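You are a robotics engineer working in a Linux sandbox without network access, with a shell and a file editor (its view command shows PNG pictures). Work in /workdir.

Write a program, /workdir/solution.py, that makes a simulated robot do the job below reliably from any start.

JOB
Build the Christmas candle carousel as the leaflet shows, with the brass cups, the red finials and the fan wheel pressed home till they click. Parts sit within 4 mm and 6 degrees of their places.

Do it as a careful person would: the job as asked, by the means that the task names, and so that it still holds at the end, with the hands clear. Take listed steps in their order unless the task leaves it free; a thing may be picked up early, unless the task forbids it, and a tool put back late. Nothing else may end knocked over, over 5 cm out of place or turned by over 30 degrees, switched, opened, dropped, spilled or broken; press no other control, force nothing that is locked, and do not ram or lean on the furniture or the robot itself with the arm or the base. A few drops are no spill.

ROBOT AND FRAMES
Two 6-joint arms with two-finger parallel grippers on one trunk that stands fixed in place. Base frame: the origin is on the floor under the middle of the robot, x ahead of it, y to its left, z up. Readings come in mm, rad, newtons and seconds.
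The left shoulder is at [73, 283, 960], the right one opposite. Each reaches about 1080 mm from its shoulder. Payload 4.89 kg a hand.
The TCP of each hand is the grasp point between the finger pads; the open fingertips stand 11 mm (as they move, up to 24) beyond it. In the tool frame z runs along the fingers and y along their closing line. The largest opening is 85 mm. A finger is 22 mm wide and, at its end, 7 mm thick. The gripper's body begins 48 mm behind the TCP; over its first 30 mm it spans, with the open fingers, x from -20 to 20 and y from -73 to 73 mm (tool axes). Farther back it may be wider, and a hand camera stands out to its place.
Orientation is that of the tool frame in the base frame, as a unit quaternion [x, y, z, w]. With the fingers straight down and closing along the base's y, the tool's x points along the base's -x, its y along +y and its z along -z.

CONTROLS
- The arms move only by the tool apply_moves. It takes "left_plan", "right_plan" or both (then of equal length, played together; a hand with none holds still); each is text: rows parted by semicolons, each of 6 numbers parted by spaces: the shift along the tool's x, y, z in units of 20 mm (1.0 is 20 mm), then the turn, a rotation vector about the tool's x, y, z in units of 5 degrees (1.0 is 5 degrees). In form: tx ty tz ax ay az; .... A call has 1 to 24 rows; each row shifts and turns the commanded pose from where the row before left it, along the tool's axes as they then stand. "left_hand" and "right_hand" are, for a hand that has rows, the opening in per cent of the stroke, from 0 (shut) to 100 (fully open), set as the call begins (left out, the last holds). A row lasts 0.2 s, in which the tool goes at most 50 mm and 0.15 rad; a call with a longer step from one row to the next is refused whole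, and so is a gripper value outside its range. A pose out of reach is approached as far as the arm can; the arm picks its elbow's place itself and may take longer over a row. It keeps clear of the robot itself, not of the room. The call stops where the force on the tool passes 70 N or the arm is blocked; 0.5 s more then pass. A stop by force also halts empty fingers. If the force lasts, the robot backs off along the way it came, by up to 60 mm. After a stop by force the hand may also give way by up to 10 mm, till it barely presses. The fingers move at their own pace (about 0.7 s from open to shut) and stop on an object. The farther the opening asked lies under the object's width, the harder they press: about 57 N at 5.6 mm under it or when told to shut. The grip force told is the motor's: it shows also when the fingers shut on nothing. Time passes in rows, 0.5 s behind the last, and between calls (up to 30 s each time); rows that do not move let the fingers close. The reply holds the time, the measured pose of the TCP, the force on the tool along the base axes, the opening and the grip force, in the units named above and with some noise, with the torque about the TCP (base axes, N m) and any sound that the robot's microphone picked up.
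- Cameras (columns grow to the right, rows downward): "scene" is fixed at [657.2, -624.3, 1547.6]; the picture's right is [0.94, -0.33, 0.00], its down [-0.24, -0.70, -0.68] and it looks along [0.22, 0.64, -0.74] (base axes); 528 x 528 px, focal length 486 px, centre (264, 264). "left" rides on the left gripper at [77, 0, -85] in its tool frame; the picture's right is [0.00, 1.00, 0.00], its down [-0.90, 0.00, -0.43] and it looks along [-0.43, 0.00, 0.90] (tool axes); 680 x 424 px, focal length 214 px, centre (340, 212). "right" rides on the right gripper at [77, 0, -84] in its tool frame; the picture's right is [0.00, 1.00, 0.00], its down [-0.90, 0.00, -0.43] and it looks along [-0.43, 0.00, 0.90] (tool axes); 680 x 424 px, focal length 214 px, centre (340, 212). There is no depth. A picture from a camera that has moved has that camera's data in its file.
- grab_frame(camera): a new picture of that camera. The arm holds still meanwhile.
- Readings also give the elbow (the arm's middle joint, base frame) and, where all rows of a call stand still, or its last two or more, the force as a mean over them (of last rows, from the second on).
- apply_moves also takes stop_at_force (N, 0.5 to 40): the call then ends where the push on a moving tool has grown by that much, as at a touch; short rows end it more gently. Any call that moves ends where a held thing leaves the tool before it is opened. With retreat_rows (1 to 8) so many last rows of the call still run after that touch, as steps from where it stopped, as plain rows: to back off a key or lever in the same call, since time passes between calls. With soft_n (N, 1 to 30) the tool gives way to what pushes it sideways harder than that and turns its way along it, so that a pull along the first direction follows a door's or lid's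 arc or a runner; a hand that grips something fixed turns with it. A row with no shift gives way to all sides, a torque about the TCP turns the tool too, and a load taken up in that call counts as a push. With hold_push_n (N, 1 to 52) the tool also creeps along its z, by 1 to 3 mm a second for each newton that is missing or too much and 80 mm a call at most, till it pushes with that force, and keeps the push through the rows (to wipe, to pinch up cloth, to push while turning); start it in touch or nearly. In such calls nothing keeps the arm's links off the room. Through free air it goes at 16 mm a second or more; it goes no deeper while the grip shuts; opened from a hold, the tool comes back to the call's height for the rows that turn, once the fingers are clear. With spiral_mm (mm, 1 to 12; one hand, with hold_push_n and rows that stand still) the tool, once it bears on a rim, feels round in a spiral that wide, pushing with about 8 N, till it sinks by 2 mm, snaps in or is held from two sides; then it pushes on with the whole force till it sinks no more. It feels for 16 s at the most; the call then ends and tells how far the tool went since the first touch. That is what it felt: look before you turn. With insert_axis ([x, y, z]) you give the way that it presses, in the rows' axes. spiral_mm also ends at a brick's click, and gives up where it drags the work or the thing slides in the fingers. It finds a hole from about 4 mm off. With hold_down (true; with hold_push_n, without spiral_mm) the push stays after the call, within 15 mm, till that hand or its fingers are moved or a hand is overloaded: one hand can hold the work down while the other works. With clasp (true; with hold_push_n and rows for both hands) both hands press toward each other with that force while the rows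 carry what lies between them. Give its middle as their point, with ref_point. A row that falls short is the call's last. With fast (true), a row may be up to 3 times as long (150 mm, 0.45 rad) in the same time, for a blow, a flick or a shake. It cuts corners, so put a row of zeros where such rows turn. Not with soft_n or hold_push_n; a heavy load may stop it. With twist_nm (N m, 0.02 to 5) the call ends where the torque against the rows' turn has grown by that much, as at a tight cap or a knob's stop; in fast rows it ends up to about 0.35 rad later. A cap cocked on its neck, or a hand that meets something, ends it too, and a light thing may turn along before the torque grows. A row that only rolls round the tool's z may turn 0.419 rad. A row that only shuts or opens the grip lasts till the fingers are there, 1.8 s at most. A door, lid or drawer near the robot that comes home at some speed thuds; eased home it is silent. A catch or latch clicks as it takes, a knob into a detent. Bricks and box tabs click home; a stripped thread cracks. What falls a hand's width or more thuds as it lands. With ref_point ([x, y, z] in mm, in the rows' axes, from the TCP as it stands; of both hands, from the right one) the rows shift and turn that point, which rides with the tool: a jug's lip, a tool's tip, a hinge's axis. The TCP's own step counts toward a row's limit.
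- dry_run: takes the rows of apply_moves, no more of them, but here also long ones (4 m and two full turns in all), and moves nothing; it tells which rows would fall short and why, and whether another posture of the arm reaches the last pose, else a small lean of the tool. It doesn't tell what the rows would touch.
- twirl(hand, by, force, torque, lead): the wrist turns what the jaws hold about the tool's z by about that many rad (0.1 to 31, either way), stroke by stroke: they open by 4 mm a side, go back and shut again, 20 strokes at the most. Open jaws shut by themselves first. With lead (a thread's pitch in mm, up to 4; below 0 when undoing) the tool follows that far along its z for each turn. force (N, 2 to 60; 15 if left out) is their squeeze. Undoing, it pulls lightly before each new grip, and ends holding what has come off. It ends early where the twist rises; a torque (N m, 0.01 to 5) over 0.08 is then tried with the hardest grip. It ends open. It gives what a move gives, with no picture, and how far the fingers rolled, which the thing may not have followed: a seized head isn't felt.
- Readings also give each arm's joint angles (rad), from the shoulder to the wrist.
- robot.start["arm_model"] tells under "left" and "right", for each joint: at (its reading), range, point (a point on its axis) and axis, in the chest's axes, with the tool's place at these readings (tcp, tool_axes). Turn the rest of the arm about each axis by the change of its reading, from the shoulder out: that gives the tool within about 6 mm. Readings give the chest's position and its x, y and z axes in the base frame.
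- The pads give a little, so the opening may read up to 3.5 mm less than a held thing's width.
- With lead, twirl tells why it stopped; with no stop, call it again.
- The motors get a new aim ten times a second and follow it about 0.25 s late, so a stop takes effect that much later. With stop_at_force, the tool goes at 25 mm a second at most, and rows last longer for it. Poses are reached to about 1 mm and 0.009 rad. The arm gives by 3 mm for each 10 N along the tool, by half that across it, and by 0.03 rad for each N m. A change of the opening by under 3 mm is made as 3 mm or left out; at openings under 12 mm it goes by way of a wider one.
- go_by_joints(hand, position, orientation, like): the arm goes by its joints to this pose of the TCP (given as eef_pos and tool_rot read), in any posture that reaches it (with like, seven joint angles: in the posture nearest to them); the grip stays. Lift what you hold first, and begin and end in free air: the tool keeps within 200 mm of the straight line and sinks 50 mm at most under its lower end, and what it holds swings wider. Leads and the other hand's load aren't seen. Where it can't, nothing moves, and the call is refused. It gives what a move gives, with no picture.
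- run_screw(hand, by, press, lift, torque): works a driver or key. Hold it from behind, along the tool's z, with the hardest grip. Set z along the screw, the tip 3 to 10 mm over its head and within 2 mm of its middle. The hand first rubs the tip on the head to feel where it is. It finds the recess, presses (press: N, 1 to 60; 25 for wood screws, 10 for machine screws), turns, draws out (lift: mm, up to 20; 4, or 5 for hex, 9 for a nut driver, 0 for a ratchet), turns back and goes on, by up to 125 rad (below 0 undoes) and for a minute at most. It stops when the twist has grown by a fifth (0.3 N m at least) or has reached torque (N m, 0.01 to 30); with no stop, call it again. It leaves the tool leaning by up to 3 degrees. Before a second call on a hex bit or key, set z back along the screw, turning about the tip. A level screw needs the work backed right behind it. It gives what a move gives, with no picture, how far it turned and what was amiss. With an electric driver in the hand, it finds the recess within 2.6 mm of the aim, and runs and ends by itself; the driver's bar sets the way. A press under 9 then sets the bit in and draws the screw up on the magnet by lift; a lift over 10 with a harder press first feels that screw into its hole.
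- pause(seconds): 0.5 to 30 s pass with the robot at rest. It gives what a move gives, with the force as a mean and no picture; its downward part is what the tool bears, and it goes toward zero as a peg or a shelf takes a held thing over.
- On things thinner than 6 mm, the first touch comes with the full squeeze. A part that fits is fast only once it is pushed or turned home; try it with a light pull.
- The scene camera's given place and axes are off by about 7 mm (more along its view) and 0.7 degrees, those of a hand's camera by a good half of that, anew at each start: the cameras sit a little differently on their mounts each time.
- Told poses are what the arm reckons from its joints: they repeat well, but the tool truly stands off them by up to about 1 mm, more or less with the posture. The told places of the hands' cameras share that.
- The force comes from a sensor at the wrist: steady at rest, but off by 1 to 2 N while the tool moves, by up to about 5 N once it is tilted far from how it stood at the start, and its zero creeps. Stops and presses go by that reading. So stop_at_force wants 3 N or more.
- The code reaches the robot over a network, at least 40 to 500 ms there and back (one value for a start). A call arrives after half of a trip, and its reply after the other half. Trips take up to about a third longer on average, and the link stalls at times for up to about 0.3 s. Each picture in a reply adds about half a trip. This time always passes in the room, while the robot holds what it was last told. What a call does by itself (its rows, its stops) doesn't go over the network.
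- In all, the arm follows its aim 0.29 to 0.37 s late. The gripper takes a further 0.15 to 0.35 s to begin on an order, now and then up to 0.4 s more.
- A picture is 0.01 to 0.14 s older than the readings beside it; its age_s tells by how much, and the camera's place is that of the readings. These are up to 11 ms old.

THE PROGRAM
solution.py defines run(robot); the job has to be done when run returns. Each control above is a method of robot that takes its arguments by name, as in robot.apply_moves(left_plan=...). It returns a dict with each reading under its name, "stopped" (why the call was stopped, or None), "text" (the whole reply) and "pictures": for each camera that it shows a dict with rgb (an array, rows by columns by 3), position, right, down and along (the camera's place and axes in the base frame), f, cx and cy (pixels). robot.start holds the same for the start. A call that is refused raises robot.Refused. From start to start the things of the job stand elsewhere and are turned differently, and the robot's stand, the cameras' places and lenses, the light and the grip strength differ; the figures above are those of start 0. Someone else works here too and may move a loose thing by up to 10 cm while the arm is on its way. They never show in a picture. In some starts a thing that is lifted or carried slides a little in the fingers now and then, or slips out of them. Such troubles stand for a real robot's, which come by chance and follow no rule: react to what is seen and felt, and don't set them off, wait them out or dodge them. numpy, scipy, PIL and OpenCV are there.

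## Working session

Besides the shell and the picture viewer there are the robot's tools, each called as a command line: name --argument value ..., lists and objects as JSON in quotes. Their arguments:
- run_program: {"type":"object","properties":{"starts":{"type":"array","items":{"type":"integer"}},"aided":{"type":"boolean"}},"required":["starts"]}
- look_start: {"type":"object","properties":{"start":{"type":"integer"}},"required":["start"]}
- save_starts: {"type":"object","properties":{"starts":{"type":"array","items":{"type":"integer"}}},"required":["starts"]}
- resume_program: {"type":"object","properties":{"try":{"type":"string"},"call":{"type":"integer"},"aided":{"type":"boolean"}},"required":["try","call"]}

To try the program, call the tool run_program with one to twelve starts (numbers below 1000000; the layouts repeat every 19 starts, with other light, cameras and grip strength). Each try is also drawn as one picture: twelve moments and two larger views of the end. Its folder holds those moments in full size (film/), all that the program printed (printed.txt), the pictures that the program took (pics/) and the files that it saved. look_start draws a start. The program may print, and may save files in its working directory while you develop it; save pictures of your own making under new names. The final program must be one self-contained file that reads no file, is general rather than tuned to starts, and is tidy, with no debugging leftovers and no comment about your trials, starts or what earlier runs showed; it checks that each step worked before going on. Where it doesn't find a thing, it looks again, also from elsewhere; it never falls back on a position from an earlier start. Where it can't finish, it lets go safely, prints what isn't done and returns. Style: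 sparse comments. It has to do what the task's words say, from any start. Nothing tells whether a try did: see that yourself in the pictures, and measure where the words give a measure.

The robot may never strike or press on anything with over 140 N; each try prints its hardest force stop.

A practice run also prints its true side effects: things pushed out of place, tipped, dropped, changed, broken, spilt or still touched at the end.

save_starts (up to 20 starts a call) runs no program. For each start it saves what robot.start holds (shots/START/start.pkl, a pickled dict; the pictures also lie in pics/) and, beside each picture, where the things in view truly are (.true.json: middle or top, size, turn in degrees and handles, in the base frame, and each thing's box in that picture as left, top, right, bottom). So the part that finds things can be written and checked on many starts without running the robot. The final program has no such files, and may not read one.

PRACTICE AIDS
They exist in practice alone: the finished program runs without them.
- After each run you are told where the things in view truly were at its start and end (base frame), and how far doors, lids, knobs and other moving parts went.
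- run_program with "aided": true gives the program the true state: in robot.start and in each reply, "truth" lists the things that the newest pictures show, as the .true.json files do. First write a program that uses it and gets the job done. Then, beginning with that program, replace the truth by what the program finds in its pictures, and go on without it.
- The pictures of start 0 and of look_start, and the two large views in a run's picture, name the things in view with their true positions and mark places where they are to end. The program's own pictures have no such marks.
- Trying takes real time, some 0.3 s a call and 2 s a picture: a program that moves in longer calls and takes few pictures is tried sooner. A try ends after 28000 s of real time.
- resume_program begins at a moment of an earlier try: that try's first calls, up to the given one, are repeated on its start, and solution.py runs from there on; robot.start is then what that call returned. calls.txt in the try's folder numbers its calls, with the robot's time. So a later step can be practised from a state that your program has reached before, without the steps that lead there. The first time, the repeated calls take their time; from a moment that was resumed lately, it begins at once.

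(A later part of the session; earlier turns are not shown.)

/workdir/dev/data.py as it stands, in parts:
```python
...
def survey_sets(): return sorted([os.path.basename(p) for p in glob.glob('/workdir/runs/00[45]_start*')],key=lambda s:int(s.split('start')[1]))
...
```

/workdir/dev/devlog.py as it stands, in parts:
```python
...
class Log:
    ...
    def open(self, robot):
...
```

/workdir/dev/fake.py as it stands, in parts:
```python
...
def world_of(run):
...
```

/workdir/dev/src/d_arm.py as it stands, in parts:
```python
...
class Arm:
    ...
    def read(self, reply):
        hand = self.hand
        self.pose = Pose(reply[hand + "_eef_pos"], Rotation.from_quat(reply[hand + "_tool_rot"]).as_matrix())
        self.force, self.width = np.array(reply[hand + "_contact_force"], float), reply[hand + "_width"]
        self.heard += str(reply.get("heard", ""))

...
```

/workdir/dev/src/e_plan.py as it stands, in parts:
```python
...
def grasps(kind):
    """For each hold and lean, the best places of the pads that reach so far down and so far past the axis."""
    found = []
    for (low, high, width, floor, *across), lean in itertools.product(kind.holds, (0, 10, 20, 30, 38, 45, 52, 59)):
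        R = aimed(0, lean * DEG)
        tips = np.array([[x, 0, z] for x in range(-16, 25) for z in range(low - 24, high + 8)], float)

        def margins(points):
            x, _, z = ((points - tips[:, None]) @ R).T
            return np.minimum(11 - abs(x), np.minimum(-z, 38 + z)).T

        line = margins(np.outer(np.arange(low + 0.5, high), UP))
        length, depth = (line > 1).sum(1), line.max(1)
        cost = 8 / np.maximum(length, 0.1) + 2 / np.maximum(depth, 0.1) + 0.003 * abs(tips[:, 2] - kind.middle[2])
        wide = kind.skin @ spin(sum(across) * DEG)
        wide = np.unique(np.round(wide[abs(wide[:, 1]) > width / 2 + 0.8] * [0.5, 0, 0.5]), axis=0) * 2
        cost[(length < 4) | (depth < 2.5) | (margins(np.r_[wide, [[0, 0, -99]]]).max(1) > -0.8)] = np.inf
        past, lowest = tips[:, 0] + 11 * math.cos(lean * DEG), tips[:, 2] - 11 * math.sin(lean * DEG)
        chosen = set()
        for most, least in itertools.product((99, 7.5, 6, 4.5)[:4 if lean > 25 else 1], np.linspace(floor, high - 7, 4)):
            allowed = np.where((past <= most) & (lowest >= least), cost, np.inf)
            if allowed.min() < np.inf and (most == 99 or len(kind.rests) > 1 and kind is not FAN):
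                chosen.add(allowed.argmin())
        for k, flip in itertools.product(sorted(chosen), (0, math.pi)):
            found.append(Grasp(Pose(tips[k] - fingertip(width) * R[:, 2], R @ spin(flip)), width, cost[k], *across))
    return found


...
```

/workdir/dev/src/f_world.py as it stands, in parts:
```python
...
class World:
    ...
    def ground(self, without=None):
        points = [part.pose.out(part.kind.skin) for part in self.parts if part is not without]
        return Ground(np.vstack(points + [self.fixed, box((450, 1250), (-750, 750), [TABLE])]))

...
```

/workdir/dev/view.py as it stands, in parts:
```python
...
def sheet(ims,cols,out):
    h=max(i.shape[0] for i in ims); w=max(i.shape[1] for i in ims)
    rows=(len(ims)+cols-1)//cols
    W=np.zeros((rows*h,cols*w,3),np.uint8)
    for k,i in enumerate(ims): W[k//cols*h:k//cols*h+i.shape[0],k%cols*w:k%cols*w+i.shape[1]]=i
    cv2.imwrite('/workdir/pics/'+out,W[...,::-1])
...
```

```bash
        free = survey.bare.copy()
        for points in [self.fixed, keep_out] + [part.pose.out(part.kind.skin) for part in self.parts if part is not without]:
            free[survey.cells(points)] = 0
        return cv2.distanceTransform(free, cv2.DIST_L2, 5) * survey.CELL

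    def free_spots(self, part, radius, keep_out):
        """Spots well apart on the bare table, near ones first, each with a cost for being far or cramped."""
        room = self.room(part, keep_out)
        cells = np.argwhere(room > radius + 14)
        points = self.survey.points(cells)
        costs = (ramp(-room[tuple(cells.T)], -radius - 40, -radius - 14) + np.linalg.norm(points - part.middle, axis=1) / 600
                 + ramp(points[:, 0], 800, 1000) + ramp(abs(points[:, 1]), 250, 650))
        spots = []
        while len(spots) < 18 and len(points):
            best = costs.argmin()
            spots.append((points[best], costs[best]))
            far = np.linalg.norm(points - points[best], axis=1) > 75
            points, costs = points[far], costs[far]
        return spots


E
cat > src/g_job.py <<'E'
# ---------------------------------------------------------------- the job

# x, y, heading and tilt of the left hand as it looks over the table; the right hand mirrors them.
LOOKOUTS = [(620, 480, 0, 0), (790, 480, 0, -20), (860, 450, 0, 12), (850, 200, -12, 12), (740, 170, -20, -20),
            (620, 180, -15, 5), (680, 300, -25, 35)]
SEARCH = [(0, 0), (0, 0), (2.2, 0), (-2.2, 0), (0, 2), (0, -2), (4.2, 0), (-4.2, 0), (2.2, 2), (-2.2, -2), (2.2, -2), (-2.2, 2)]
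STIFFNESS = np.array([5.0, 5.0, 2.2])
PRESS_LEAN = 21 * DEG


class Job:
    def __init__(self, robot):
        self.arms, self.world = [Arm(robot, hand) for hand in HANDS], World()
        self.random, self.rounds, self.base_ready = np.random.default_rng(0), 0, False
        self.keep_out = np.zeros((0, 3))

    # ------------------------------------------------------------ moving

    def move(self, arm, poses, **options):
        why = arm.play(poses, **options)
        self.check_hold(arm)
        if why:
            raise Trouble(why)

    def check_hold(self, arm):
        if arm.part and arm.width < arm.grasp.width - 4.5:
            part, arm.part = arm.part, None
            self.world.forget(part)
            raise Trouble("the %s slipped out" % part.kind.name)

    def travel(self, arm, goal, opening=None, lowest=TABLE):
        """Up, across at the least height that is clear, and down to the goal."""
        ground = self.world.ground(arm.part)
        points = hand_points(85) + hand_points(0)[:1] + ([arm.held.out(arm.part.kind.sparse)] if arm.part else [])
        points, height = np.float32(np.vstack(points)), max(arm.pose.p[2], goal.p[2])
        for _ in range(5):
            path = arm.sweep(arm.pose, goal, height)
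            p, R = np.array([pose.p for pose in path]), np.array([pose.R for pose in path])
            swept = spread(p, R, points)
            gap = min(ground.gaps(swept, 3)[0].min(), swept[..., 2].min() - lowest,
                      ground.gaps(Posture(arm, p, R).joints, 4)[0].min() - 55)
            if gap > 17:
                break
            height += 19 - gap
        if height > arm.pose.p[2] + 2:
            self.move(arm, arm.column(arm.pose, arm.pose.p[2], height))
        down = arm.column(goal, height, goal.p[2])
        self.move(arm, path[1:] + path[-1:] * bool(down) + down, still=2, opening=opening)

    def make_way(self, arm, lowest=TABLE):
        """Parks the other arm beside the table."""
        for other in self.arms:
            park = Pose([470, 560 * other.side, 1060], aimed(0, 0))
            if other is not arm and norm(other.pose.p - park.p) > 30:
                self.travel(other, park, lowest=lowest)

    def settle(self, arm, goal):
        for _ in range(3):
            self.move(arm, [goal], step=6, still=1)
            if apart(arm.pose.p, goal.p) < 0.55:
                break

    def touch_down(self, arm, goal, force):
        arm.play([goal], step=2.5, stop_at_force=force)
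        self.check_hold(arm)

    def relax(self, arm, zero):
        """Takes the push off the tool."""
        for _ in range(4):
            force = arm.force - zero
            if norm(force) < 3:
                break
            arm.play([arm.aim.moved(force / STIFFNESS)], step=5, pushing=True)

    def look(self, arm):
        rgb, tool, opening = arm.picture()
        view = View(rgb, arm.camera, tool, opening)
        view.mind(self.world.racks)
        if arm.part:
            self.watch_hold(arm, view)
            hulls = [corners for _, corners in placed(arm.part.kind.pieces, tool * arm.held)]
            view.blind |= cv2.dilate(view.shadow(hulls), disc(2))
        self.world.watch(view, arm.part)
        return view

    def look_round(self):
        """Both hands look over the table, each round from somewhat other places."""
        ground, views = self.world.ground(), []
        for arm in self.arms:
            self.make_way(arm, lowest=930)
            pictures = []
            for x, y, heading, tilt in LOOKOUTS:
                shift = self.random.uniform(-1, 1, 3) * [25, 50, 0] * (self.rounds > 0)
                pose = Pose(shift + [x, y * arm.side, 1000], aimed(heading * arm.side * DEG, tilt * DEG))
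                gap = ground.gaps(arm.in_reach(pose).out(np.vstack(hand_points(85))), 4)[0]
                self.travel(arm, arm.in_reach(pose.moved(max(30 - gap, 0) * UP)), STROKE, lowest=930)
                pictures.append(arm.picture())
            if not self.rounds:
                arm.camera.calibrate([rgb for rgb, _, _ in pictures])
            views += [View(rgb, arm.camera, tool, opening) for rgb, tool, opening in pictures]
        self.rounds += 1
        self.world.take_stock(views)

    # ------------------------------------------------------------ taking and leaving

    def pick(self, arm, part, grasp, tool):
        """Looks closely, then grips the part. Gives False if the look calls for a new plan."""
        planned, grip = part.pose, part.pose.inv() * tool
        over = part.top - tool.out(hand_points(grasp.opening)[0])[:, 2].min()
        self.make_way(arm)
        self.travel(arm, arm.in_reach(tool.moved((over + 25) * UP)), grasp.opening)
        views = []
        for height in (min(over + 5, 28), 0):
            views.insert(0, self.look(arm))
            if part.seat:
                self.world.locate_carousel(views)
            else:
                self.world.refit(part, views)
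            changed = norm(part.middle - planned.out(part.kind.middle)) > 4 or between(part.pose.axis, planned.axis) > 5 * DEG
            if changed or self.world.stale:
                return False
            tool = part.pose * grip
            if height:
                self.move(arm, arm.column(tool, arm.pose.p[2] + 22, tool.p[2] + height), step=15, still=1)
        if arm.play([tool.moved((arm.pose.p[2] - tool.p[2] - 4) * UP), tool], step=5, stop_at_force=6):
            raise Trouble("the fingers met something at the " + part.kind.name)
        self.move(arm, [], still=2, opening=0)
        if not -3.5 < arm.width - grasp.width < 2:
            self.move(arm, [], still=2, opening=grasp.opening)
            raise Trouble("no good grip on the " + part.kind.name)
        held = arm.pose.inv() * part.pose
        centre = grip.out((fingertip(grasp.width) - 8) * UP)
        error = (held.out(centre) - grip.inv().out(centre)) * [1, 0, 1]
        arm.part, arm.grasp, arm.held = part, grasp, grip.inv().moved(error)
        LOG.say("picked", part.kind.name, arm.hand, "lean", round(grasp.lean / DEG), "w", arm.width, "err", error)  #DEV
        self.look(arm)  #DEV
        return True

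    def watch_hold(self, arm, view):
        """Corrects where the held part sits between the fingers."""
        kind, tool = arm.part.kind, view.tool
        views = [view.with_blind(0 * view.blind)]
        views[0].racks = 0 * view.racks if kind is FAN else view.racks
        pads = arm.held.into((fingertip(arm.grasp.width) - 8) * UP)
        firm, score = fit(kind.pieces, tool * arm.held, views, (0.4, 0.1, 0.4, 0.1, 0.4, 0.1), (3, 2), tool.R, pads)
        slid, better = fit(kind.pieces, tool * arm.held, views, (3, 0.3, 6, 0.3, 8, 0.3), (10, 6, 3, 2, 2), tool.R, pads)
        LOG.held(arm, tool, pads, (firm, score), (slid, better))  #DEV
        arm.held = tool.inv() * (slid if better > score + 0.12 else firm)

    def let_go(self, arm):
        """Opens, rises clear of the part and looks back at it."""
        part, arm.part = arm.part, None
        arm.play([], still=2, opening=arm.grasp.opening)
        over = part.top - arm.pose.out(hand_points(arm.grasp.opening)[0])[:, 2].min()
        top = arm.pose.p[2] + max(over, 0) + 20
        for _ in range(2):
            if not arm.play(arm.column(arm.pose, arm.pose.p[2], top), step=14, still=1):
                break
        return self.look(arm)

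    def set_down(self, arm, tool):
        part = arm.part
        place = tool * arm.held
        place = Pose(place.p, self.upright(place.R))
        self.travel(arm, arm.in_reach(tool.moved(25 * UP)))
        view = self.look(arm)
        if view.share("table", place.out(part.kind.sparse) * [1, 1, 0] + TABLE * UP) < 0.3:
            self.world.stale = True
        tool = place * arm.held.inv()
        self.move(arm, [tool.moved(7 * UP)], step=10, still=1)
        zero = arm.force
        self.touch_down(arm, tool.moved(-6 * UP), 4)
        self.relax(arm, zero)
        pose = arm.pose * arm.held
        part.pose, part.views = pose.moved((TABLE - pose.out(part.kind.corners)[:, 2].min()) * UP), []
        part.seen_close = False
        LOG.say("down", part.kind.name, pose.p - part.pose.p)  #DEV
        view = self.let_go(arm)
        self.world.refit(part, [view])
        part.views = [view]

    @staticmethod
    def upright(R):
        return swing(R[:, 2], UP) @ R if between(R[:, 2], UP) < 10 * DEG else R

    def insert(self, arm, seat, tool):
        world, part = self.world, arm.part
        twist = (world.place_of(seat).inv() * tool * arm.held).yaw
        if seat.symmetry:
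            twist -= wrap(twist + seat.local.yaw, seat.symmetry)
        place = world.place_of(seat)

        def over(height, offset=(0, 0)):
            sideways = np.cross(UP, tool.R[:, 1]) * offset[0] + tool.R[:, 1] * offset[1]
            return Pose(place.p + height * UP + sideways, place.R @ spin(twist)) * arm.held.inv()

        self.travel(arm, arm.in_reach(over(seat.depth + 26)))
        views = [self.look(arm)]
        place, blocked = world.locate_seat(seat, views), seat.depth
        for offset in SEARCH:
            if blocked > seat.depth - 6:
                self.move(arm, [over(seat.depth + 10)], step=8, still=1)
                views = views[-1:] + [self.look(arm)]
                place = world.locate_seat(seat, views)
            if not np.isfinite(Posture(arm, over(0).p, over(0).R).strain()) and Posture(arm, over(0).p, over(0).R).span > 808:
                break
            self.settle(arm, over(blocked + 3.5, offset))
            zero, arm.heard = arm.force, ""
            LOG.say("aim", offset, (arm.pose * arm.held).p - place.p)  #DEV
            self.touch_down(arm, over(-5, offset), 8)
            blocked = (arm.pose * arm.held).p[2] - place.p[2]
            LOG.say("touch", part.kind.name, (arm.pose * arm.held).p - place.p, "F", arm.force - zero)  #DEV
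            if blocked < min(seat.depth / 2, 12):
                break
            self.relax(arm, zero)
            self.move(arm, [arm.pose.moved(5 * UP)], step=5)
        if blocked >= min(seat.depth / 2, 12):
            raise Trouble("the %s does not go in" % part.kind.name)
        part.pose = arm.pose * arm.held
        world.fill(seat, part)
        if seat.clicks and arm.grasp.lean < PRESS_LEAN:
            self.press(arm, seat, zero)
        self.relax(arm, zero)
        if not world.sits(seat, [self.let_go(arm)]):
            raise Trouble("the %s may not be seated" % part.kind.name)

    def press(self, arm, seat, zero):
        """Pushes straight down, easing off sideways, till the part clicks."""
        for _ in range(12):
            force, clicked = arm.force - zero, "snap" in arm.heard or "click" in arm.heard
            if force[2] > 56:
                break
            sink = 2 if clicked else np.clip((60 - force[2]) / STIFFNESS[2], 2, 7)
            if arm.play([arm.aim.moved(force * [1, 1, 0] / STIFFNESS - sink * UP)], step=3.5, still=1, pushing=True) or clicked:
                break
        high = (arm.pose * arm.held).p[2] - self.world.place_of(seat).p[2]
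        LOG.say("pressed", seat.kind.name, repr(arm.heard), "F", arm.force - zero, "high", round(high, 1))  #DEV
        seat.pressed = "snap" in arm.heard or "click" in arm.heard or (high < 1.2 and (arm.force - zero)[2] > 50)

    def press_again(self, seat):
        """Grips a part that sits loosely in its place from above and presses it home."""
        part = seat.part
        holds = [grasp for grasp in grasps(part.kind) if grasp.lean < 31 * DEG]
        stop = Stop(part.kind, part.pose, self.arms, holds, 0)
        stop.check(self.world.ground(part))
        costs = stop.cost + np.array([[grasp.cost + 4 * grasp.lean] for grasp in holds]) + self.doubt(stop.cost.shape)
        if costs.min() == np.inf:
            raise Trouble("the %s can't be reached to press it" % part.kind.name)
        a, g, k = np.unravel_index(costs.argmin(), costs.shape)
        arm = self.arms[a]
        if self.pick(arm, part, holds[g], Pose(stop.p[g, k], stop.R[g, k])):
            zero, arm.heard = arm.force, ""
            self.press(arm, seat, zero)
            self.relax(arm, zero)
            if not (self.world.sits(seat, [self.let_go(arm)]) and seat.pressed):
                raise Trouble("the %s did not click" % part.kind.name)

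    # ------------------------------------------------------------ choosing moves

    def doubt(self, shape):
        """Random costs that make for other grasps after a mishap."""
        return self.random.uniform(0, min(0.5 * (self.mishaps - 1), 2), shape) if self.mishaps > 1 else 0

    def seat_stop(self, seat, holds):
        stop = Stop(seat.kind, self.world.base.pose * Pose(self.world.in_base(seat).p), self.arms, holds, seat.symmetry,
                    rise=seat.depth - 10, seat=seat)
        stop.add(np.array([[0.5 * grasp.cost + (seat.clicks and grasp.lean > PRESS_LEAN) * 6] for grasp in holds]))
        return stop

    def relay_stops(self, part, holds):
        """Places on the table where the part may wait: standing, or lying any way round."""
        kind, stops = part.kind, []
        ways = [(0, heading * DEG, kind.shaky) for heading in (range(0, 180, 30) if kind.flat else [0])]
        if part.pose.tilt > 30 * DEG:
            side = min(kind.rests, key=lambda tilt: abs(tilt - 95))
            ways += [(side, heading * DEG, 0.5) for heading in range(0, 360, 45)]
        radius = max(kind.radius, kind.height / 2 * (len(ways) > 6))
        for spot, cost in self.world.free_spots(part, radius, self.keep_out):
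            for tilt, heading, extra in ways:
                pose = kind.resting(spot, tilt, heading, TABLE + 3 * (kind is FINIAL and not tilt))
                stops.append(Stop(kind, pose, self.arms, holds, kind.period * kind.flat, cost + extra))
        return stops

    def plan(self, part, goals, relays):
        start = Stop(part.kind, part.pose, self.arms, grasps(part.kind), part.kind.period, rise=part.kind.peg * part.racked)
        start.add(self.doubt(start.cost.shape))
        return first_move(start, relays, goals, self.world.ground(part))

    def carry(self, part, move):
        arm, grasp, take, stop, leave = move
        LOG.plan(part, move)  #DEV
        if self.pick(arm, part, grasp, take):
            self.move(arm, arm.column(arm.pose, arm.pose.p[2], arm.pose.p[2] + 25), step=9)
            if stop.seat:
                self.insert(arm, stop.seat, leave)
            else:
                self.set_down(arm, leave)

    def advance(self, kind):
        """One move toward seating a part of this kind."""
        seats = [seat for seat in self.world.seats if seat.kind is kind and not seat.part]
        parts = self.world.loose(kind)
        if not parts:
            raise Trouble("no %s is found" % kind.name)
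        goals = [self.seat_stop(seat, grasps(kind)) for seat in seats]
        ways = [(*self.plan(part, goals, []), part) for part in parts]
        if min(way[0] for way in ways) > 9:
            ways = [(*self.plan(part, goals, self.relay_stops(part, grasps(kind))), part) for part in parts]
        cost, move, part = min(ways, key=lambda way: way[0])
        LOG.say("cost", kind.name, [round(way[0], 1) for way in ways])  #DEV
        if move:
            self.carry(part, move)
        elif not self.free(parts):
            raise Trouble("the %s can't be reached" % kind.name)

    def put_aside(self, parts):
        """Moves whichever of the parts is easiest to a free spot. Gives False if none can be moved."""
        ways = []
        for part in parts:
            stops = self.relay_stops(part, grasps(part.kind))
            if stops:
                ways.append((*self.plan(part, stops, []), part))
        cost, move, part = min(ways, key=lambda way: way[0] - way[2].top / 10 if way[1] else np.inf, default=(0, None, None))
        if move:
            self.carry(part, move)
        return move is not None

    def free(self, parts):
        """Moves a thing away that crowds one of the parts."""
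        def gap(a, b):
            return cKDTree(a.pose.out(a.kind.sparse)[:, :2]).query(b.pose.out(b.kind.sparse)[:, :2])[0].min()

        return self.put_aside([other for other in self.world.loose() if other not in parts and not other.racked
                               and any(gap(part, other) < 45 for part in parts)])

    # ------------------------------------------------------------ the base

    def in_the_way(self, target):
        start = self.world.base.pose.p
        track = np.linspace(start, target, 12)[:, :2]
        parts = []
        for part in self.world.loose():
            gaps = np.linalg.norm(part.pose.out(part.kind.sparse)[:, None, :2] - track, axis=2).min(0) - BASE.radius
            if not part.racked and (gaps.min() < min(14, gaps[0] - 1) or gaps[-1] < min(26, gaps[0] - 1)):
                parts.append(part)
        return parts

    def building_spot(self):
        """Where both arms reach all of the base, with little to clear away."""
        world, survey = self.world, self.world.survey
        free = survey.table.copy()
        edge = cv2.distanceTransform(free, cv2.DIST_L2, 5) * survey.CELL - BASE.radius
        free[:] = 1
        free[survey.cells(world.fixed)] = 0
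        gaps = cv2.distanceTransform(free, cv2.DIST_L2, 5) * survey.CELL - BASE.radius
        start, left, right = world.base.pose.p, self.arms[0].root, self.arms[1].root

        def cost(target):
            track = gaps[survey.cells(np.linspace(start, target, 12))]
            if edge[survey.cells([target])][0] < 8 or track.min() < min(10, track[0] - 2):
                return np.inf
            far = np.maximum([apart(target + [69, 48, 0], right) - 890, apart(target, left) - 800, 1.5 * (45 - track[-1])], 0)
            return ((far / 35) ** 2).sum() + sum(0.6 + 0.4 * part.kind.shaky for part in self.in_the_way(target))

        return min([start] + [np.array([x, y, TABLE]) for x in range(720, 900, 12) for y in range(-120, 200, 12)], key=cost)

    def bring_base(self):
        """One move toward having the base at its building spot."""
        world = self.world
        if self.target is None:
            self.target = self.building_spot()
            LOG.say("target", self.target, world.base.pose.p, [part.kind.name for part in self.in_the_way(self.target)])  #DEV
        track = np.linspace(world.base.pose.p, self.target, 12)
        self.keep_out = np.vstack([slab(circle(r, 400), 0) + p for p in track for r in (40, 80, 120)])
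        parts = self.in_the_way(self.target)
        if apart(world.base.pose.p, self.target) < 12:
            self.base_ready = True
        elif not parts:
            self.drag_base()
        elif not (self.put_aside(parts) or self.free(parts)):
            raise Trouble("the way for the base can't be cleared")

    def drag_base(self):
        """Presses two fingertips on the base and draws it over the table."""
        world, ground = self.world, self.world.ground(self.world.base)
        shift = self.target - world.base.pose.p
        contact, ways = world.base.pose.p + 25 * unit(shift) + (RACK - TABLE) * UP, []
        for arm, tilt, flip in itertools.product(self.arms, range(-35, 36, 5), (0, math.pi)):
            R = aimed(bearing(shift), tilt * DEG) @ spin(flip)
            p = contact - fingertip(56) * R[:, 2] + 11 * abs(R[2, 0]) * UP + np.outer(np.linspace(0, 1, 8), shift)
            Rs = np.array([R] * len(p))
            cost = (hand_cost(ground, p - 3 * UP, Rs, 56) + arm_cost(ground, Posture(arm, p, Rs))).max()
            ways.append((cost + Posture(arm, p[0] + 50 * UP, R).strain(), arm, Pose(p[0], R)))
        cost, arm, tool = min(ways, key=lambda way: way[0])
        LOG.say("drag", arm.hand, round(cost, 1), shift, round(between(tool.axis, -UP) / DEG))  #DEV
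        if cost == np.inf:
            raise Trouble("the base can't be reached")
        self.make_way(arm)
        self.travel(arm, tool.moved(45 * UP), 56)
        planned = world.base.pose.p
        world.locate_carousel([self.look(arm)])
        if world.stale or apart(planned, world.base.pose.p) > 6:
            return
        self.move(arm, [tool.moved(8 * UP)], step=10, still=1)
        zero = arm.force
        self.touch_down(arm, tool.moved(-8 * UP), 5)
        pushed = arm.aim.moved(-(13 - (arm.force - zero)[2]) / STIFFNESS[2] * UP)
        arm.play([pushed, pushed, pushed.moved(shift + 3 * unit(shift))], step=6, still=1, pushing=True)
        world.set_base(world.base.pose.moved(shift))
        for _ in range(2):
            arm.play(arm.column(arm.pose, arm.pose.p[2], tool.p[2] + 70), step=15, still=1)
        world.locate_carousel([self.look(arm)])

    # ------------------------------------------------------------ the whole

    def free_hands(self):
        """Puts down whatever is still held and lifts both hands clear."""
        for arm in self.arms:
            part = arm.part
            if part and not part.seat:
                try:
                    self.move(arm, arm.column(arm.pose, arm.pose.p[2], arm.pose.p[2] + 30), step=10)
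                    hold = Grasp(arm.held.inv(), arm.grasp.width, 0)
                    ground, stops = self.world.ground(part), self.relay_stops(part, [hold])
                    for stop in stops:
                        stop.check(ground)
                    index = self.arms.index(arm)
                    stop = min(stops, key=lambda stop: stop.best()[index].min(), default=None)
                    if stop and stop.cost[index].min() < np.inf:
                        self.set_down(arm, stop.tool(index, 0, stop.cost[index, 0].argmin()))
                except Trouble:
                    pass
            if arm.part:
                arm.part.pose = arm.pose * arm.held
                self.let_go(arm)

    def step(self):
        world = self.world
        if world.stale:
            self.look_round()
            self.target = None
        elif not self.base_ready:
            self.bring_base()
        else:
            self.keep_out = np.vstack([slab(circle(r, 400), 0) + world.base.pose.p for r in (110, 125)])
            seat = next(seat for seat in world.seats if not seat.done)
            loose = [other for other in world.seats if other.kind is seat.kind and other.part and not other.done]
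            if loose:
                self.press_again(loose[0])
            else:
                self.advance(seat.kind)

    def run(self):
        world, most = self.world, 0
        self.mishaps, self.target, idle, checked = 0, None, 0, False
        while idle < 30 and self.mishaps < 7:
            done = sum(seat.done for seat in world.seats)
            if done > most:
                most, self.mishaps, idle = done, 0, 0
            idle += 1
            try:
                if done == len(world.seats) and not world.stale:
                    if checked:
                        break
                    world.stale = True
                checked = world.stale
                self.step()
            except Trouble as trouble:
                LOG.say("TROUBLE", trouble)  #DEV
                self.mishaps += 1
                self.free_hands()
                world.stale = True
        for arm in self.arms:
            self.make_way(arm, lowest=930)
        missing = [seat.kind.name for seat in world.seats if not seat.done]
        print("Not done: " + ", ".join(missing) if missing else "The carousel is built.")


def run(robot):
    robot = LOG.open(robot)  #DEV
    job = Job(robot)
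    LOG.job = job  #DEV
    job.run()
E
python3 - <<'E'
s=open('/workdir/dev/src/e_plan.py').read()
s=s.replace('''    def check(self, ground):''','''    def add(self, cost):
        self.own, self.cost = self.own + cost, self.cost + cost

    def check(self, ground):''')
s=s.replace('''
    def turned(self, angle):
        return Grasp(Pose((0, 0, 0), spin(angle)) * self.pose, self.width, self.cost, self.across)
''','')
open('/workdir/dev/src/e_plan.py','w').write(s)
s=open('/workdir/dev/src/d_arm.py').read()
s=s.replace('''self.part, self.held, self.opening, self.heard = None, None, STROKE, ""''','''self.part, self.grasp, self.held, self.heard = None, None, None, ""''')
s=s.replace('''            self.opening = min(opening, STROKE)
            options[self.hand + "_hand"] = round(100 * self.opening / STROKE, 1)''','''            options[self.hand + "_hand"] = round(100 * opening / STROKE, 1)''')
open('/workdir/dev/src/d_arm.py','w').write(s)
s=open('/workdir/dev/src/c_vision.py').read()
s=s.replace('''        for hull in hulls:
            cv2.fillConvexPoly(mask''','''        for hull in hulls:
            if self.pose.into(hull)[:, 2].max() > 8:
                cv2.fillConvexPoly(mask''')
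open('/workdir/dev/src/c_vision.py','w').write(s)
E
cat > devlog.py <<'E'
import time, pickle, traceback
np.set_printoptions(precision=1, suppress=True, linewidth=200)
class Log:
    NAMES = {'carousel base': 'base', 'fir tree': 'tree', 'candle cup': 'cup'}
    file = None; calls = 0; t = 0; true = []; records = []; job = None
    def open(self, robot):
        self.file = open('log.txt', 'w'); self.moves = open('moves.txt', 'w'); self.pk = open('looks.pkl', 'wb'); log = self
        class Proxy:
            start = robot.start
            def apply_moves(s, **k):
                log.calls += 1; r = robot.apply_moves(**k); log.t = r['t']; return r
            def grab_frame(s, **k):
                log.calls += 1; r = robot.grab_frame(**k); log.true = r.get('truth', []); return r
        return Proxy()
    def say(self, *a):
        a = [round(float(v), 2) if isinstance(v, np.floating) else v for v in a]
        print('%d %.0f' % (self.calls, self.t), *a, file=self.file, flush=True)
        if a[0] == 'TROUBLE' and self.file: print(self.calls, *a)
    def truth(self, name, p):
        T = [t for t in self.true if self.NAMES.get(t['name'], t['name']) == name]
        if not T: return ''
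        t = min(T, key=lambda t: apart(t['centre'], p))
        return '| true %s y%d t%d' % (np.array(t['centre']), t['yaw'], t['tilt']) if apart(t['centre'], p) < 130 else ''
    def move(self, arm, r, aim, options):
        if not self.file: return
        print(self.calls, r['t'], arm.hand[0], arm.pose.p, 'e', arm.pose.p - aim.p, '%.1f' % (arm.pose.angle_to(aim) / DEG), 'F', arm.force, 'w', arm.width, r.get('heard', ''), (r['stopped'] or '')[:70], options or '', file=self.moves, flush=True)
        if r.get('heard') and r['heard'] != 'snap': self.say('heard', r['heard'])
    def picture(self, arm, picture, tool):
        w = self.job.world
        pickle.dump(dict(call=self.calls, hand=arm.hand, tool=(tool.p, tool.R), width=arm.width, seat=(arm.camera.seat.p, arm.camera.seat.R), f=picture['f'], cx=picture['cx'], cy=picture['cy'],
                         colour=arm.camera.table_colour, held=arm.part and (arm.part.kind.name, arm.held.p, arm.held.R), racks=w.racks, truth=self.true,
                         parts=[(q.kind.name, q.pose.p, q.pose.R, q.seat is not None) for q in w.parts if q is not arm.part]), self.pk); self.pk.flush()
    def held(self, arm, tool, pads, *fits):
        k = arm.part.kind; out = []
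        for pose, score in fits:
            h = tool.inv() * pose; out += ['%.2f' % score, h.out(pads) - arm.held.out(pads), '%.1f' % (rotvec(h.R @ arm.held.R.T)[1] / DEG)]
        c = (tool * arm.held).out(k.height / 2 * UP)
        self.say('held', k.name, *out, 'at', c, '%.0f' % ((tool * arm.held).tilt / DEG), self.truth(k.name, c))
    def plan(self, part, move):
        arm, grasp, take, stop, leave = move
        f = lambda t: '%s t%.0f r%.0f s%.0f' % (np.round(t.p), between(t.axis, -UP) / DEG, Posture(arm, t.p, t.R).roll / DEG, Posture(arm, t.p, t.R).span)
        self.say('PLAN', part.kind.name, 't%.0f' % (part.pose.tilt / DEG), arm.hand, 'lean %.0f c%.1f' % (grasp.lean / DEG, grasp.cost), f(take), '->', 'SEAT' if stop.seat else 'spot t%.0f' % (stop.pose.tilt / DEG), f(leave))
LOG = Log()


E
cat > build.py <<'E'
import sys,glob
files=sorted(glob.glob('/workdir/dev/src/*.py')); final='final' in sys.argv
s=''
for f in files:
    if not final and f.endswith('d_arm.py'): s+=open('/workdir/dev/devlog.py').read()
    s+=open(f).read()
if final: s=''.join(l for l in s.splitlines(True) if not l.rstrip().endswith('#DEV'))
open('/workdir/solution.py','w').write(s); compile(s,'solution.py','exec'); print(len(s.splitlines()),'lines')
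E
sed -i "s#for f in sorted(glob.glob('/workdir/dev/src/\[a-e\]_\*.py')): exec#for f in sorted(glob.glob('/workdir/dev/src/*.py'))+['/workdir/dev/devlog.py']: exec#" dv.py; head -3 dv.py
cat > fake.py <<'E'
from dv import *
class Robot:
    def __init__(s):
        s.start=pickle.load(open('/workdir/shots/0/start.pkl','rb')); s.r={k:v for k,v in s.start.items()}; s.r['t']=0; s.bad=0
        s.P={h:Pose(s.r[h+'_eef_pos'],Rotation.from_quat(s.r[h+'_tool_rot']).as_matrix()) for h in HANDS}
    def apply_moves(s,**k):
        for a in s.job.arms:
            h=a.hand
            if h+'_plan' in k:
                for row in k[h+'_plan'].split(';'):
                    v=np.array(row.split(),float); assert norm(v[:3])*20<50 and norm(v[3:])*5*DEG<.15
                    s.P[h]=s.P[h]*Pose(v[:3]*20,turn(v[3:]*5*DEG)); s.r['t']+=.2
                    q=Posture(a,s.P[h].p,s.P[h].R)
                    if q.span>812 or q.forward<200 or abs(q.roll)>3.03: s.bad+=1; LOG.say('BAD',s.P[h].p,q.span,q.forward,q.roll)
                s.r[h+'_eef_pos']=s.P[h].p; s.r[h+'_tool_rot']=Rotation.from_matrix(s.P[h].R).as_quat(); s.r['t']+=.9; LOG.t=s.r['t']
        return s.r
class Fake(Job):
    def check_hold(s,arm): pass
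    def look_round(s):
        if s.rounds and not all(x.done for x in s.world.seats): raise KeyError('stuck')
        if not s.rounds:
            w=s.world; w.take_stock(s.views)
        s.rounds+=1; s.world.stale=False
    def look(s,arm): return None
    def pick(s,arm,part,grasp,tool):
        s.make_way(arm); s.travel(arm,arm.in_reach(tool.moved(50*UP))); s.move(arm,[tool]); s.n+=1
        arm.part,arm.grasp,arm.held=part,grasp,tool.inv()*part.pose; return True
    def set_down(s,arm,tool):
        s.travel(arm,arm.in_reach(tool.moved(25*UP))); s.move(arm,[tool]); p=tool*arm.held; arm.part.pose=p.moved((TABLE-p.out(arm.part.kind.corners)[:,2].min())*UP); s.let_go(arm)
    def insert(s,arm,seat,tool):
        s.travel(arm,arm.in_reach(tool.moved((seat.depth+26)*UP))); s.move(arm,[tool]); arm.part.pose=tool*arm.held; s.world.fill(seat,arm.part); seat.pressed=arm.grasp.lean<PRESS_LEAN; s.let_go(arm)
    def press(s,arm,seat,zero): seat.pressed=True; LOG.say('again',seat.kind.name,arm.hand,round(arm.grasp.lean/DEG))
def world_of(run):
    f='/workdir/dev/cache/%s.pkl'%run
    if not os.path.exists(f):
        L=load(run); V=views_of(L); w=World(); w.take_stock(V); S=w.survey
        os.makedirs('/workdir/dev/cache',exist_ok=True)
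        pickle.dump(dict(parts=[(p.kind.name,p.pose.p,p.pose.R) for p in w.parts],racks=w.racks,fixed=w.fixed,bare=S.bare,table=S.table),open(f,'wb'))
    d=pickle.load(open(f,'rb')); w=World(); w.parts=[Part(KINDS[n],Pose(p,R)) for n,p,R in d['parts']]; w.base=[p for p in w.parts if p.kind is BASE][0]
    w.racks,w.fixed=d['racks'],d['fixed']; w.survey=Survey.__new__(Survey); w.survey.bare,w.survey.table=d['bare'],d['table']; w.stale=False
    w.locate_carousel=lambda v:None; w.sits=lambda *a:True
    return w
if __name__=='__main__':
    for k in map(int,sys.argv[1:]):
        run=[r for r in survey_sets() if int(r[-2:])%19==k][0]
        LOG.file=open('/workdir/dev/cache_%d.txt'%k,'w'); LOG.move=lambda *a:None
        w=world_of(run); r=Robot(); j=Fake(r); r.job=j; j.world=w; j.rounds=1; j.n=0; t0=time.time()
        try: j.run(); msg=''
        except KeyError as e: msg='STUCK'
        print(k,msg,'parts',len(w.parts),'carries',j.n,'bad',r.bad,'sim %.0f'%r.r['t'],'cpu %.0f'%(time.time()-t0),flush=True)
E
export OMP_NUM_THREADS=1 OPENBLAS_NUM_THREADS=1; python3 fake.py 0; grep -v "found\|carousel" cache_0.txt | cut -c1-190
```

```text
import time,sys,pickle,os,glob
for f in sorted(glob.glob('/workdir/dev/src/*.py'))+['/workdir/dev/devlog.py']: exec(compile(open(f).read(),f,'exec'))
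from data import *; from view import *
0 TROUBLE the way for the base can't be cleared
0 STUCK parts 20 carries 2 bad 0 sim 53 cpu 3
0 0 target [816.  48. 740.] [953.2  54.5 740. ] ['cross bar', 'cup', 'tree']
0 0 PLAN cup t0 right lean 0 c0.7 [728.  73. 776.] t0 r-5 s722 -> spot t0 [ 740. -134.  777.] t0 r-3 s628
0 20 PLAN cross bar t0 left lean 0 c1.1 [796.  96. 767.] t0 r70 s695 -> spot t0 [895. 658. 768.] t0 r-5 s760
0 53 TROUBLE the way for the base can't be cleared
```

```bash
cd /workdir/dev; python3 - <<'E'
s=open('/workdir/dev/src/e_plan.py').read()
s=s.replace('''    found = []
    for (low, high, width, floor, *across), lean in itertools.product(kind.holds, (0, 10, 20, 30, 38, 45, 52, 59)):
''','''    found, falls = [], any(45 < tilt < 135 for tilt in kind.rests)
    leans = (0, 10, 20, 30, 38, 45, 52, 59) + (75, 90, 105, 128) * falls
    for (low, high, width, floor, *across), lean in itertools.product(kind.holds, leans):
''')
s=s.replace("tips[:, 0] + 11 * math.cos(lean * DEG)","tips[:, 0] + 11 * abs(math.cos(lean * DEG))")
s=s.replace('''        for most, least in itertools.product((99, 7.5, 6, 4.5)[:4 if lean > 25 else 1], np.linspace(floor, high - 7, 4)):
''','''        limits = (99, 7.5, 6, 4.5) if falls and lean > 25 else (99,)
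        for most, least in itertools.product(limits, np.linspace(floor, high - 7, 4)):
''')
s=s.replace("if allowed.min() < np.inf and (most == 99 or len(kind.rests) > 1 and kind is not FAN):","if allowed.min() < np.inf:")
open('/workdir/dev/src/e_plan.py','w').write(s)
E
export OMP_NUM_THREADS=1 OPENBLAS_NUM_THREADS=1; python3 fake.py 0 2 4 6 8 10 12 14 16 18 > o0.txt 2>&1 & python3 fake.py 1 3 5 7 9 11 13 15 17 > o1.txt 2>&1; wait; cat o0.txt o1.txt;  grep -v "found\|carousel" cache_0.txt | cut -c3-190
```

```text
The carousel is built.
0  parts 20 carries 27 bad 0 sim 684 cpu 38
The carousel is built.
2  parts 20 carries 24 bad 0 sim 582 cpu 30
Not done: turntable, tree, tree, tree, cup, cup, cup, cup, pillar, pillar, cross bar, finial, finial, candle, candle, candle, candle, fan wheel, star
4  parts 20 carries 30 bad 0 sim 371 cpu 58
The carousel is built.
6  parts 20 carries 27 bad 0 sim 681 cpu 28
The carousel is built.
8  parts 20 carries 22 bad 0 sim 562 cpu 21
0 TROUBLE the tree can't be reached
10 STUCK parts 20 carries 5 bad 0 sim 149 cpu 4
The carousel is built.
12  parts 20 carries 25 bad 0 sim 597 cpu 26
0 TROUBLE no cup is found
14 STUCK parts 19 carries 8 bad 0 sim 247 cpu 6
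The carousel is built.
16  parts 20 carries 23 bad 0 sim 584 cpu 20
The carousel is built.
18  parts 20 carries 26 bad 0 sim 658 cpu 28
The carousel is built.
1  parts 20 carries 26 bad 0 sim 679 cpu 39
The carousel is built.
3  parts 20 carries 24 bad 0 sim 601 cpu 26
The carousel is built.
5  parts 20 carries 27 bad 0 sim 730 cpu 27
The carousel is built.
7  parts 20 carries 24 bad 0 sim 616 cpu 24
The carousel is built.
9  parts 20 carries 22 bad 0 sim 595 cpu 21
The carousel is built.
11  parts 20 carries 24 bad 0 sim 662 cpu 26
The carousel is built.
13  parts 20 carries 27 bad 0 sim 642 cpu 31
The carousel is built.
15  parts 20 carries 25 bad 0 sim 600 cpu 25
The carousel is built.
17  parts 20 carries 24 bad 0 sim 619 cpu 25
0 target [816.  48. 740.] [953.2  54.5 740. ] ['cross bar', 'cup', 'tree']
0 PLAN cup t0 right lean 0 c0.7 [728.  73. 776.] t0 r-5 s722 -> spot t0 [ 740. -134.  777.] t0 r-3 s628
20 PLAN tree t102 left lean 105 c1.2 [888. 184. 772.] t3 r52 s742 -> spot t101 [948. 250. 773.] t4 r-2 s779
48 PLAN cross bar t0 left lean 0 c1.1 [796.  96. 767.] t0 r70 s695 -> spot t0 [895. 658. 768.] t0 r-5 s760
69 drag left 0.6 [-137.2   -6.5    0. ] 20
90 cost turntable [np.float64(3.1)]
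90 PLAN turntable t1 right lean 20 c0.7 [ 986. -273.  893.] t19 r-7 s764 -> SEAT [813.  47. 902.] t20 r11 s716
121 cost tree [np.float64(4.1), np.float64(4.2), inf]
121 PLAN tree t1 left lean 20 c1.1 [778. 522. 777.] t20 r4 s534 -> SEAT [778.  50. 808.] t20 r-0 s621
151 cost tree [np.float64(4.4), inf]
151 PLAN tree t0 left lean 20 c1.1 [826. 482. 778.] t20 r-7 s581 -> SEAT [836.  81. 808.] t20 r99 s735
174 cost tree [np.float64(16.0)]
174 PLAN tree t101 left lean 105 c1.2 [948. 250. 773.] t4 r-2 s779 -> spot t101 [778. 688. 773.] t4 r-150 s674
199 cost tree [np.float64(10.1)]
199 PLAN tree t101 left lean 59 c2.7 [767. 688. 772.] t42 r31 s515 -> SEAT [821.  -0. 801.] t59 r87 s773
226 cost cup [np.float64(2.8), np.float64(2.8), np.float64(2.8), np.float64(2.8)]
226 PLAN cup t0 right lean 0 c0.9 [ 905. -381.  780.] t0 r0 s737 -> SEAT [745.   3. 790.] t0 r-6 s698
256 cost cup [np.float64(3.0), np.float64(2.9), np.float64(2.9)]
256 PLAN cup t0 left lean 0 c0.9 [736. -77. 780.] t0 r7 s731 -> SEAT [749.  99. 790.] t0 r17 s652
288 cost cup [np.float64(4.0), np.float64(3.5)]
288 PLAN cup t0 left lean 0 c0.9 [ 740. -134.  780.] t0 r-0 s769 -> SEAT [887.  93. 790.] t0 r-11 s782
307 cost cup [np.float64(4.0)]
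307 PLAN cup t1 right lean 10 c0.8 [ 795. -378.  779.] t10 r-6 s583 -> SEAT [882.  -3. 789.] t10 r21 s778
335 cost pillar [np.float64(3.1), np.float64(3.1)]
335 PLAN pillar t0 left lean 0 c1.0 [860. 381. 860.] t0 r-41 s703 -> SEAT [819. 128. 861.] t0 r21 s717
365 cost pillar [np.float64(3.2)]
365 PLAN pillar t0 left lean 10 c1.0 [853. 321. 859.] t10 r4 s657 -> SEAT [813. -32. 861.] t10 r26 s739
383 cost cross bar [np.float64(4.7)]
383 PLAN cross bar t0 left lean 0 c1.4 [899. 660. 770.] t0 r-5 s764 -> SEAT [816.  45. 900.] t0 r75 s755
406 cost finial [np.float64(13.5), np.float64(16.3)]
406 PLAN finial t89 right lean 52 c2.6 [ 746. -187.  768.] t37 r-20 s773 -> spot t0 [ 722. -139.  766.] t52 r-2 s469
436 cost finial [np.float64(3.8), inf]
436 PLAN finial t0 right lean 0 c1.3 [ 742. -133.  769.] t0 r-3 s630 -> SEAT [815. -31. 913.] t0 r5 s764
452 cost finial [np.float64(16.3)]
452 PLAN finial t90 left lean 90 c1.0 [722. 204. 768.] t0 r40 s587 -> spot t90 [752. 600. 769.] t0 r-65 s605
482 cost finial [np.float64(11.3)]
482 PLAN finial t90 left lean 30 c1.9 [752. 616. 766.] t60 r-31 s724 -> spot t0 [738. 593. 769.] t30 r-5 s483
501 cost finial [np.float64(3.8)]
501 PLAN finial t0 left lean 0 c1.3 [754. 602. 769.] t0 r-5 s607 -> SEAT [821. 127. 913.] t0 r6 s731
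518 cost candle [np.float64(2.3), np.float64(2.3), np.float64(2.3), np.float64(2.3)]
518 PLAN candle t0 right lean 0 c0.4 [ 859. -170.  790.] t0 r-36 s729 -> SEAT [745.   3. 812.] t0 r9 s700
548 cost candle [np.float64(2.4), np.float64(2.3), np.float64(2.4)]
548 PLAN candle t0 right lean 0 c0.4 [ 859. -108.  790.] t0 r16 s751 -> SEAT [749.  99. 812.] t0 r45 s758
566 cost candle [np.float64(3.5), np.float64(3.5)]
566 PLAN candle t0 right lean 10 c0.5 [ 859. -293.  797.] t10 r-32 s661 -> SEAT [883.  -3. 821.] t10 r21 s782
586 cost candle [np.float64(6.7)]
586 PLAN candle t0 right lean 20 c2.1 [ 859. -232.  822.] t20 r-1 s634 -> SEAT [886.  93. 845.] t20 r11 s795
602 cost fan wheel [np.float64(10.0)]
602 PLAN fan wheel t0 left lean 38 c0.9 [1090.  351.  784.] t38 r9 s795 -> spot t0 [878. 661. 786.] t38 r-4 s619
633 cost fan wheel [np.float64(2.8)]
633 PLAN fan wheel t0 left lean 0 c0.8 [884. 664. 784.] t0 r10 s752 -> SEAT [816.  48. 956.] t0 r0 s770
651 cost star [np.float64(2.9)]
651 PLAN star t0 left lean 10 c0.5 [727. 421. 797.] t10 r-88 s565 -> SEAT [816.  48. 995.] t10 r78 s765
```

```bash
cd /workdir/dev; grep -v "found\|carousel" cache_4.txt | cut -c3-190 | head -9;  grep -v "carousel" cache_10.txt | grep -v "found [cbtfs][aiurt]" | cut -c3-190 | head -22; grep "found cup" cache_14.txt; grep -h "PLAN.*SEAT" cache_*.txt | awk '{k=$4; for(i=1;i<=NF;i++) if($i=="lean") print k,$(i+1)}' | sort | uniq -c | awk '{printf "%s/%s:%s  ",$2,$3,$1}'; grep -h "again" cache_*.txt | cut -d' ' -f3- | sort | uniq -c
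```

```text
582 target [792. -12. 740.] [828.9  85.1 740. ] ['cross bar', 'cup']
582 PLAN cup t0 right lean 0 c0.7 [853. -70. 777.] t0 r2 s758 -> spot t0 [650. -98. 777.] t0 r2 s562
20 PLAN tree t0 left lean 10 c1.3 [667.  70. 780.] t10 r-10 s550 -> spot t0 [653. 184. 780.] t10 r6 s484
48 PLAN tree t0 left lean 0 c1.0 [653. 184. 777.] t0 r5 s527 -> spot t0 [653. 184. 777.] t0 r5 s527
59 PLAN tree t0 left lean 0 c1.0 [653. 184. 777.] t0 r5 s527 -> spot t0 [653. 184. 777.] t0 r5 s527
71 PLAN tree t0 left lean 0 c1.0 [653. 184. 777.] t0 r5 s527 -> spot t0 [653. 184. 777.] t0 r5 s527
82 PLAN tree t0 left lean 0 c1.0 [653. 184. 777.] t0 r5 s527 -> spot t0 [653. 184. 777.] t0 r5 s527
93 PLAN tree t0 left lean 0 c1.0 [653. 184. 777.] t0 r5 s527 -> spot t0 [653. 184. 777.] t0 r5 s527
104 PLAN tree t0 left lean 0 c1.0 [653. 184. 777.] t0 r5 s527 -> spot t0 [653. 184. 777.] t0 r5 s527
562 found pillar 0.9 [843.3 325.1 820. ] 0 
562 found pillar 0.87 [843.7 265.2 819.7] 0 
562 target [816. -48. 740.] [960.7  10.7 740. ] ['cross bar', 'cup']
562 PLAN cup t0 left lean 0 c0.7 [731.  17. 777.] t0 r4 s675 -> spot t0 [830. 133. 777.] t0 r-11 s713
22 PLAN cross bar t0 left lean 0 c1.1 [809.   3. 767.] t0 r69 s748 -> spot t0 [925. 478. 768.] t0 r13 s758
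41 drag right 0.8 [-144.7  -58.7    0. ] 25
74 cost turntable [np.float64(4.1)]
74 PLAN turntable t1 right lean 38 c0.5 [1054. -398.  801.] t37 r-10 s757 -> SEAT [810. -49. 810.] t38 r10 s606
95 cost tree [np.float64(4.2), np.float64(4.2), inf]
95 PLAN tree t0 left lean 20 c1.1 [782.  98. 777.] t20 r-4 s602 -> SEAT [801. -13. 808.] t20 r33 s677
126 cost tree [np.float64(4.5), inf]
126 PLAN tree t0 left lean 30 c1.1 [740. 416. 778.] t30 r9 s457 -> SEAT [791. -79. 809.] t30 r-67 s746
149 cost tree [inf]
149 TROUBLE the tree can't be reached
0 597 found cup 0.68 [ 666.5 -187.2  755. ] 0 
0 597 found cup 0.66 [ 894.1 -361.5  756.1] 0 
0 597 found cup 0.62 [ 772.7 -479.4  753.2] 0 
candle/0:43  candle/10:19  candle/20:2  cross/0:6  cross/10:4  cross/38:3  cross/45:3  cup/0:49  cup/10:13  cup/20:5  fan/0:3  fan/10:9  fan/20:4  finial/0:30  finial/10:2  pillar/0:29  pillar/10:3  star/0:13  star/10:2  star/20:1  tree/20:43  tree/30:9  tree/59:1  turntable/0:3  turntable/10:3  turntable/20:6  turntable/30:1  turntable/38:3  turntable/52:1  turntable/59:1  
```

```bash
cd /workdir/dev; grep "PLAN cross\|PLAN turn" cache_*.txt | grep -v "cache_4" | awk -F: '{a[$1]=a[$1] "\n   " $2} /lean (38|45|52|59)/{b[$1]=1} END{for(k in b) print k a[k]}' | cut -c1-160 | head -40; cat > t11.py <<'E'
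from fake import *
def show(k):
    run=[r for r in survey_sets() if int(r[-2:])%19==k][0]; w=world_of(run)
    g=w.ground(); im=g.maps[0].reshape(g.shape); im=cv2.applyColorMap(np.uint8(np.sqrt(im)*16),cv2.COLORMAP_VIRIDIS)[...,::-1]
    return lab(im[::-1,::-1][90:-90,60:-60],k)
sheet([show(int(k)) for k in sys.argv[1:]],2,'a.png')
E
python3 t11.py 4 10; grep found cache_10.txt | grep tree; grep found cache_4.txt | grep "bar\|star\|tree"
```

```text
cache_10.txt
   0 22 PLAN cross bar t0 left lean 0 c1.1 [809.   3. 767.] t0 r69 s748 -> spot t0 [925. 478. 768.] t0 r13 s758
   0 74 PLAN turntable t1 right lean 38 c0.5 [1054. -398.  801.] t37 r-10 s757 -> SEAT [810. -49. 810.] t38 r10 s606
cache_12.txt
   0 19 PLAN cross bar t0 left lean 0 c1.1 [733.  44. 768.] t0 r39 s661 -> spot t0 [858. 604. 768.] t0 r-8 s710
   0 62 PLAN turntable t0 right lean 20 c0.7 [ 958. -285.  894.] t20 r-1 s733 -> SEAT [765.  48. 902.] t20 r28 s688
   0 323 PLAN cross bar t0 left lean 0 c1.1 [858. 604. 768.] t0 r-8 s710 -> spot t0 [858. 604. 768.] t0 r22 s710
   0 339 PLAN cross bar t0 left lean 45 c1.3 [848. 604. 769.] t45 r21 s561 -> SEAT [766.  57. 899.] t45 r65 s593
cache_3.txt
   0 20 PLAN cross bar t0 left lean 0 c1.1 [720.   9. 767.] t0 r64 s668 -> spot t0 [786. 614. 768.] t0 r-5 s641
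   0 88 PLAN turntable t0 right lean 20 c0.7 [ 982. -200.  898.] t20 r-4 s773 -> SEAT [765.   0. 902.] t20 r28 s663
   0 313 PLAN cross bar t0 left lean 38 c1.3 [779. 610. 770.] t38 r-5 s511 -> SEAT [767.   7. 900.] t38 r65 s632
cache_16.txt
   0 21 PLAN cross bar t0 left lean 0 c1.1 [786. 131. 768.] t0 r77 s672 -> spot t0 [768. 724. 768.] t0 r3 s661
   0 68 PLAN turntable t0 right lean 30 c0.6 [966. -67. 875.] t30 r-8 s758 -> SEAT [765. 106. 878.] t30 r-1 s667
   0 312 PLAN cross bar t0 left lean 45 c1.3 [759. 720. 769.] t45 r3 s513 -> SEAT [766. 117. 899.] t45 r71 s576
cache_7.txt
   0 24 PLAN cross bar t0 right lean 0 c1.1 [721. 147. 768.] t0 r-58 s763 -> spot t0 [ 931. -374.  768.] t0 r-6 s764
   0 74 PLAN turntable t0 right lean 38 c0.5 [1047. -136.  801.] t38 r-10 s790 -> SEAT [714. 144. 810.] t38 r29 s656
   0 336 PLAN cross bar t0 right lean 10 c2.0 [ 934. -374.  772.] t10 r-6 s725 -> SEAT [720. 146. 902.] t10 r-63 s754
cache_11.txt
   0 55 PLAN cross bar t0 left lean 0 c1.1 [673. 123. 768.] t0 r71 s571 -> spot t0 [789. 652. 768.] t0 r-2 s655
   0 107 PLAN turntable t19 right lean 52 c0.6 [1044. -142.  800.] t34 r-4 s794 -> SEAT [759.  72. 808.] t52 r21 s630
   0 377 PLAN cross bar t0 left lean 10 c1.3 [788. 652. 769.] t10 r-2 s613 -> SEAT [768.  72. 899.] t10 r91 s693
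cache_5.txt
   0 65 PLAN cross bar t0 right lean 10 c1.3 [755. 146. 769.] t10 r-62 s761 -> spot t0 [ 956. -290.  769.] t10 r-0 s755
   0 117 PLAN turntable t19 right lean 59 c1.2 [1061. -141.  801.] t42 r3 s794 -> SEAT [756.  80. 807.] t59 r-20 s600
   0 398 PLAN cross bar t0 right lean 38 c1.3 [ 949. -290.  770.] t38 r-0 s664 -> SEAT [769.  89. 900.] t38 r-80 s716
cache_9.txt
   0 616 PLAN cross bar t0 left lean 0 c1.1 [693.  54. 768.] t0 r65 s622 -> spot t0 [736. 588. 768.] t0 r-5 s586
   0 49 PLAN turntable t0 right lean 0 c0.7 [ 881. -291.  889.] t0 r4 s740 -> SEAT [720.  84. 899.] t0 r5 s742
   0 323 PLAN cross bar t0 left lean 38 c1.3 [743. 592. 770.] t38 r-3 s762 -> SEAT [722.  90. 900.] t38 r-68 s652
cache_13.txt
   0 78 PLAN cross bar t0 left lean 0 c1.1 [682.  18. 767.] t0 r56 s631 -> spot t0 [808. 610. 768.] t0 r-6 s662
   0 132 PLAN turntable t19 right lean 38 c0.5 [ 985. -289.  801.] t20 r63 s785 -> SEAT [763.  -3. 810.] t38 r-14 s576
   0 357 PLAN cross bar t0 left lean 45 c1.3 [801. 606. 769.] t45 r-5 s523 -> SEAT [767.   9. 899.] t45 r71 s629
0 562 found tree 0.81 [745.2 415.9 772. ] 0 
0 562 found tree 0.8 [785.4  97.6 771.6] 0 
0 562 found tree 0.71 [782.3 423.3 750.2] 101 
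0 582 found tree 0.85 [770.5 464.2 772.7] 0 
0 582 found cross bar 0.82 [690.7  49.9 746.4] 0 
0 582 found tree 0.82 [601.9 367.1 772.3] 1 
0 582 found tree 0.81 [666.7  70.  772.2] 0 
0 582 found star 0.68 [640.4  -5.4 770. ] 0 
```

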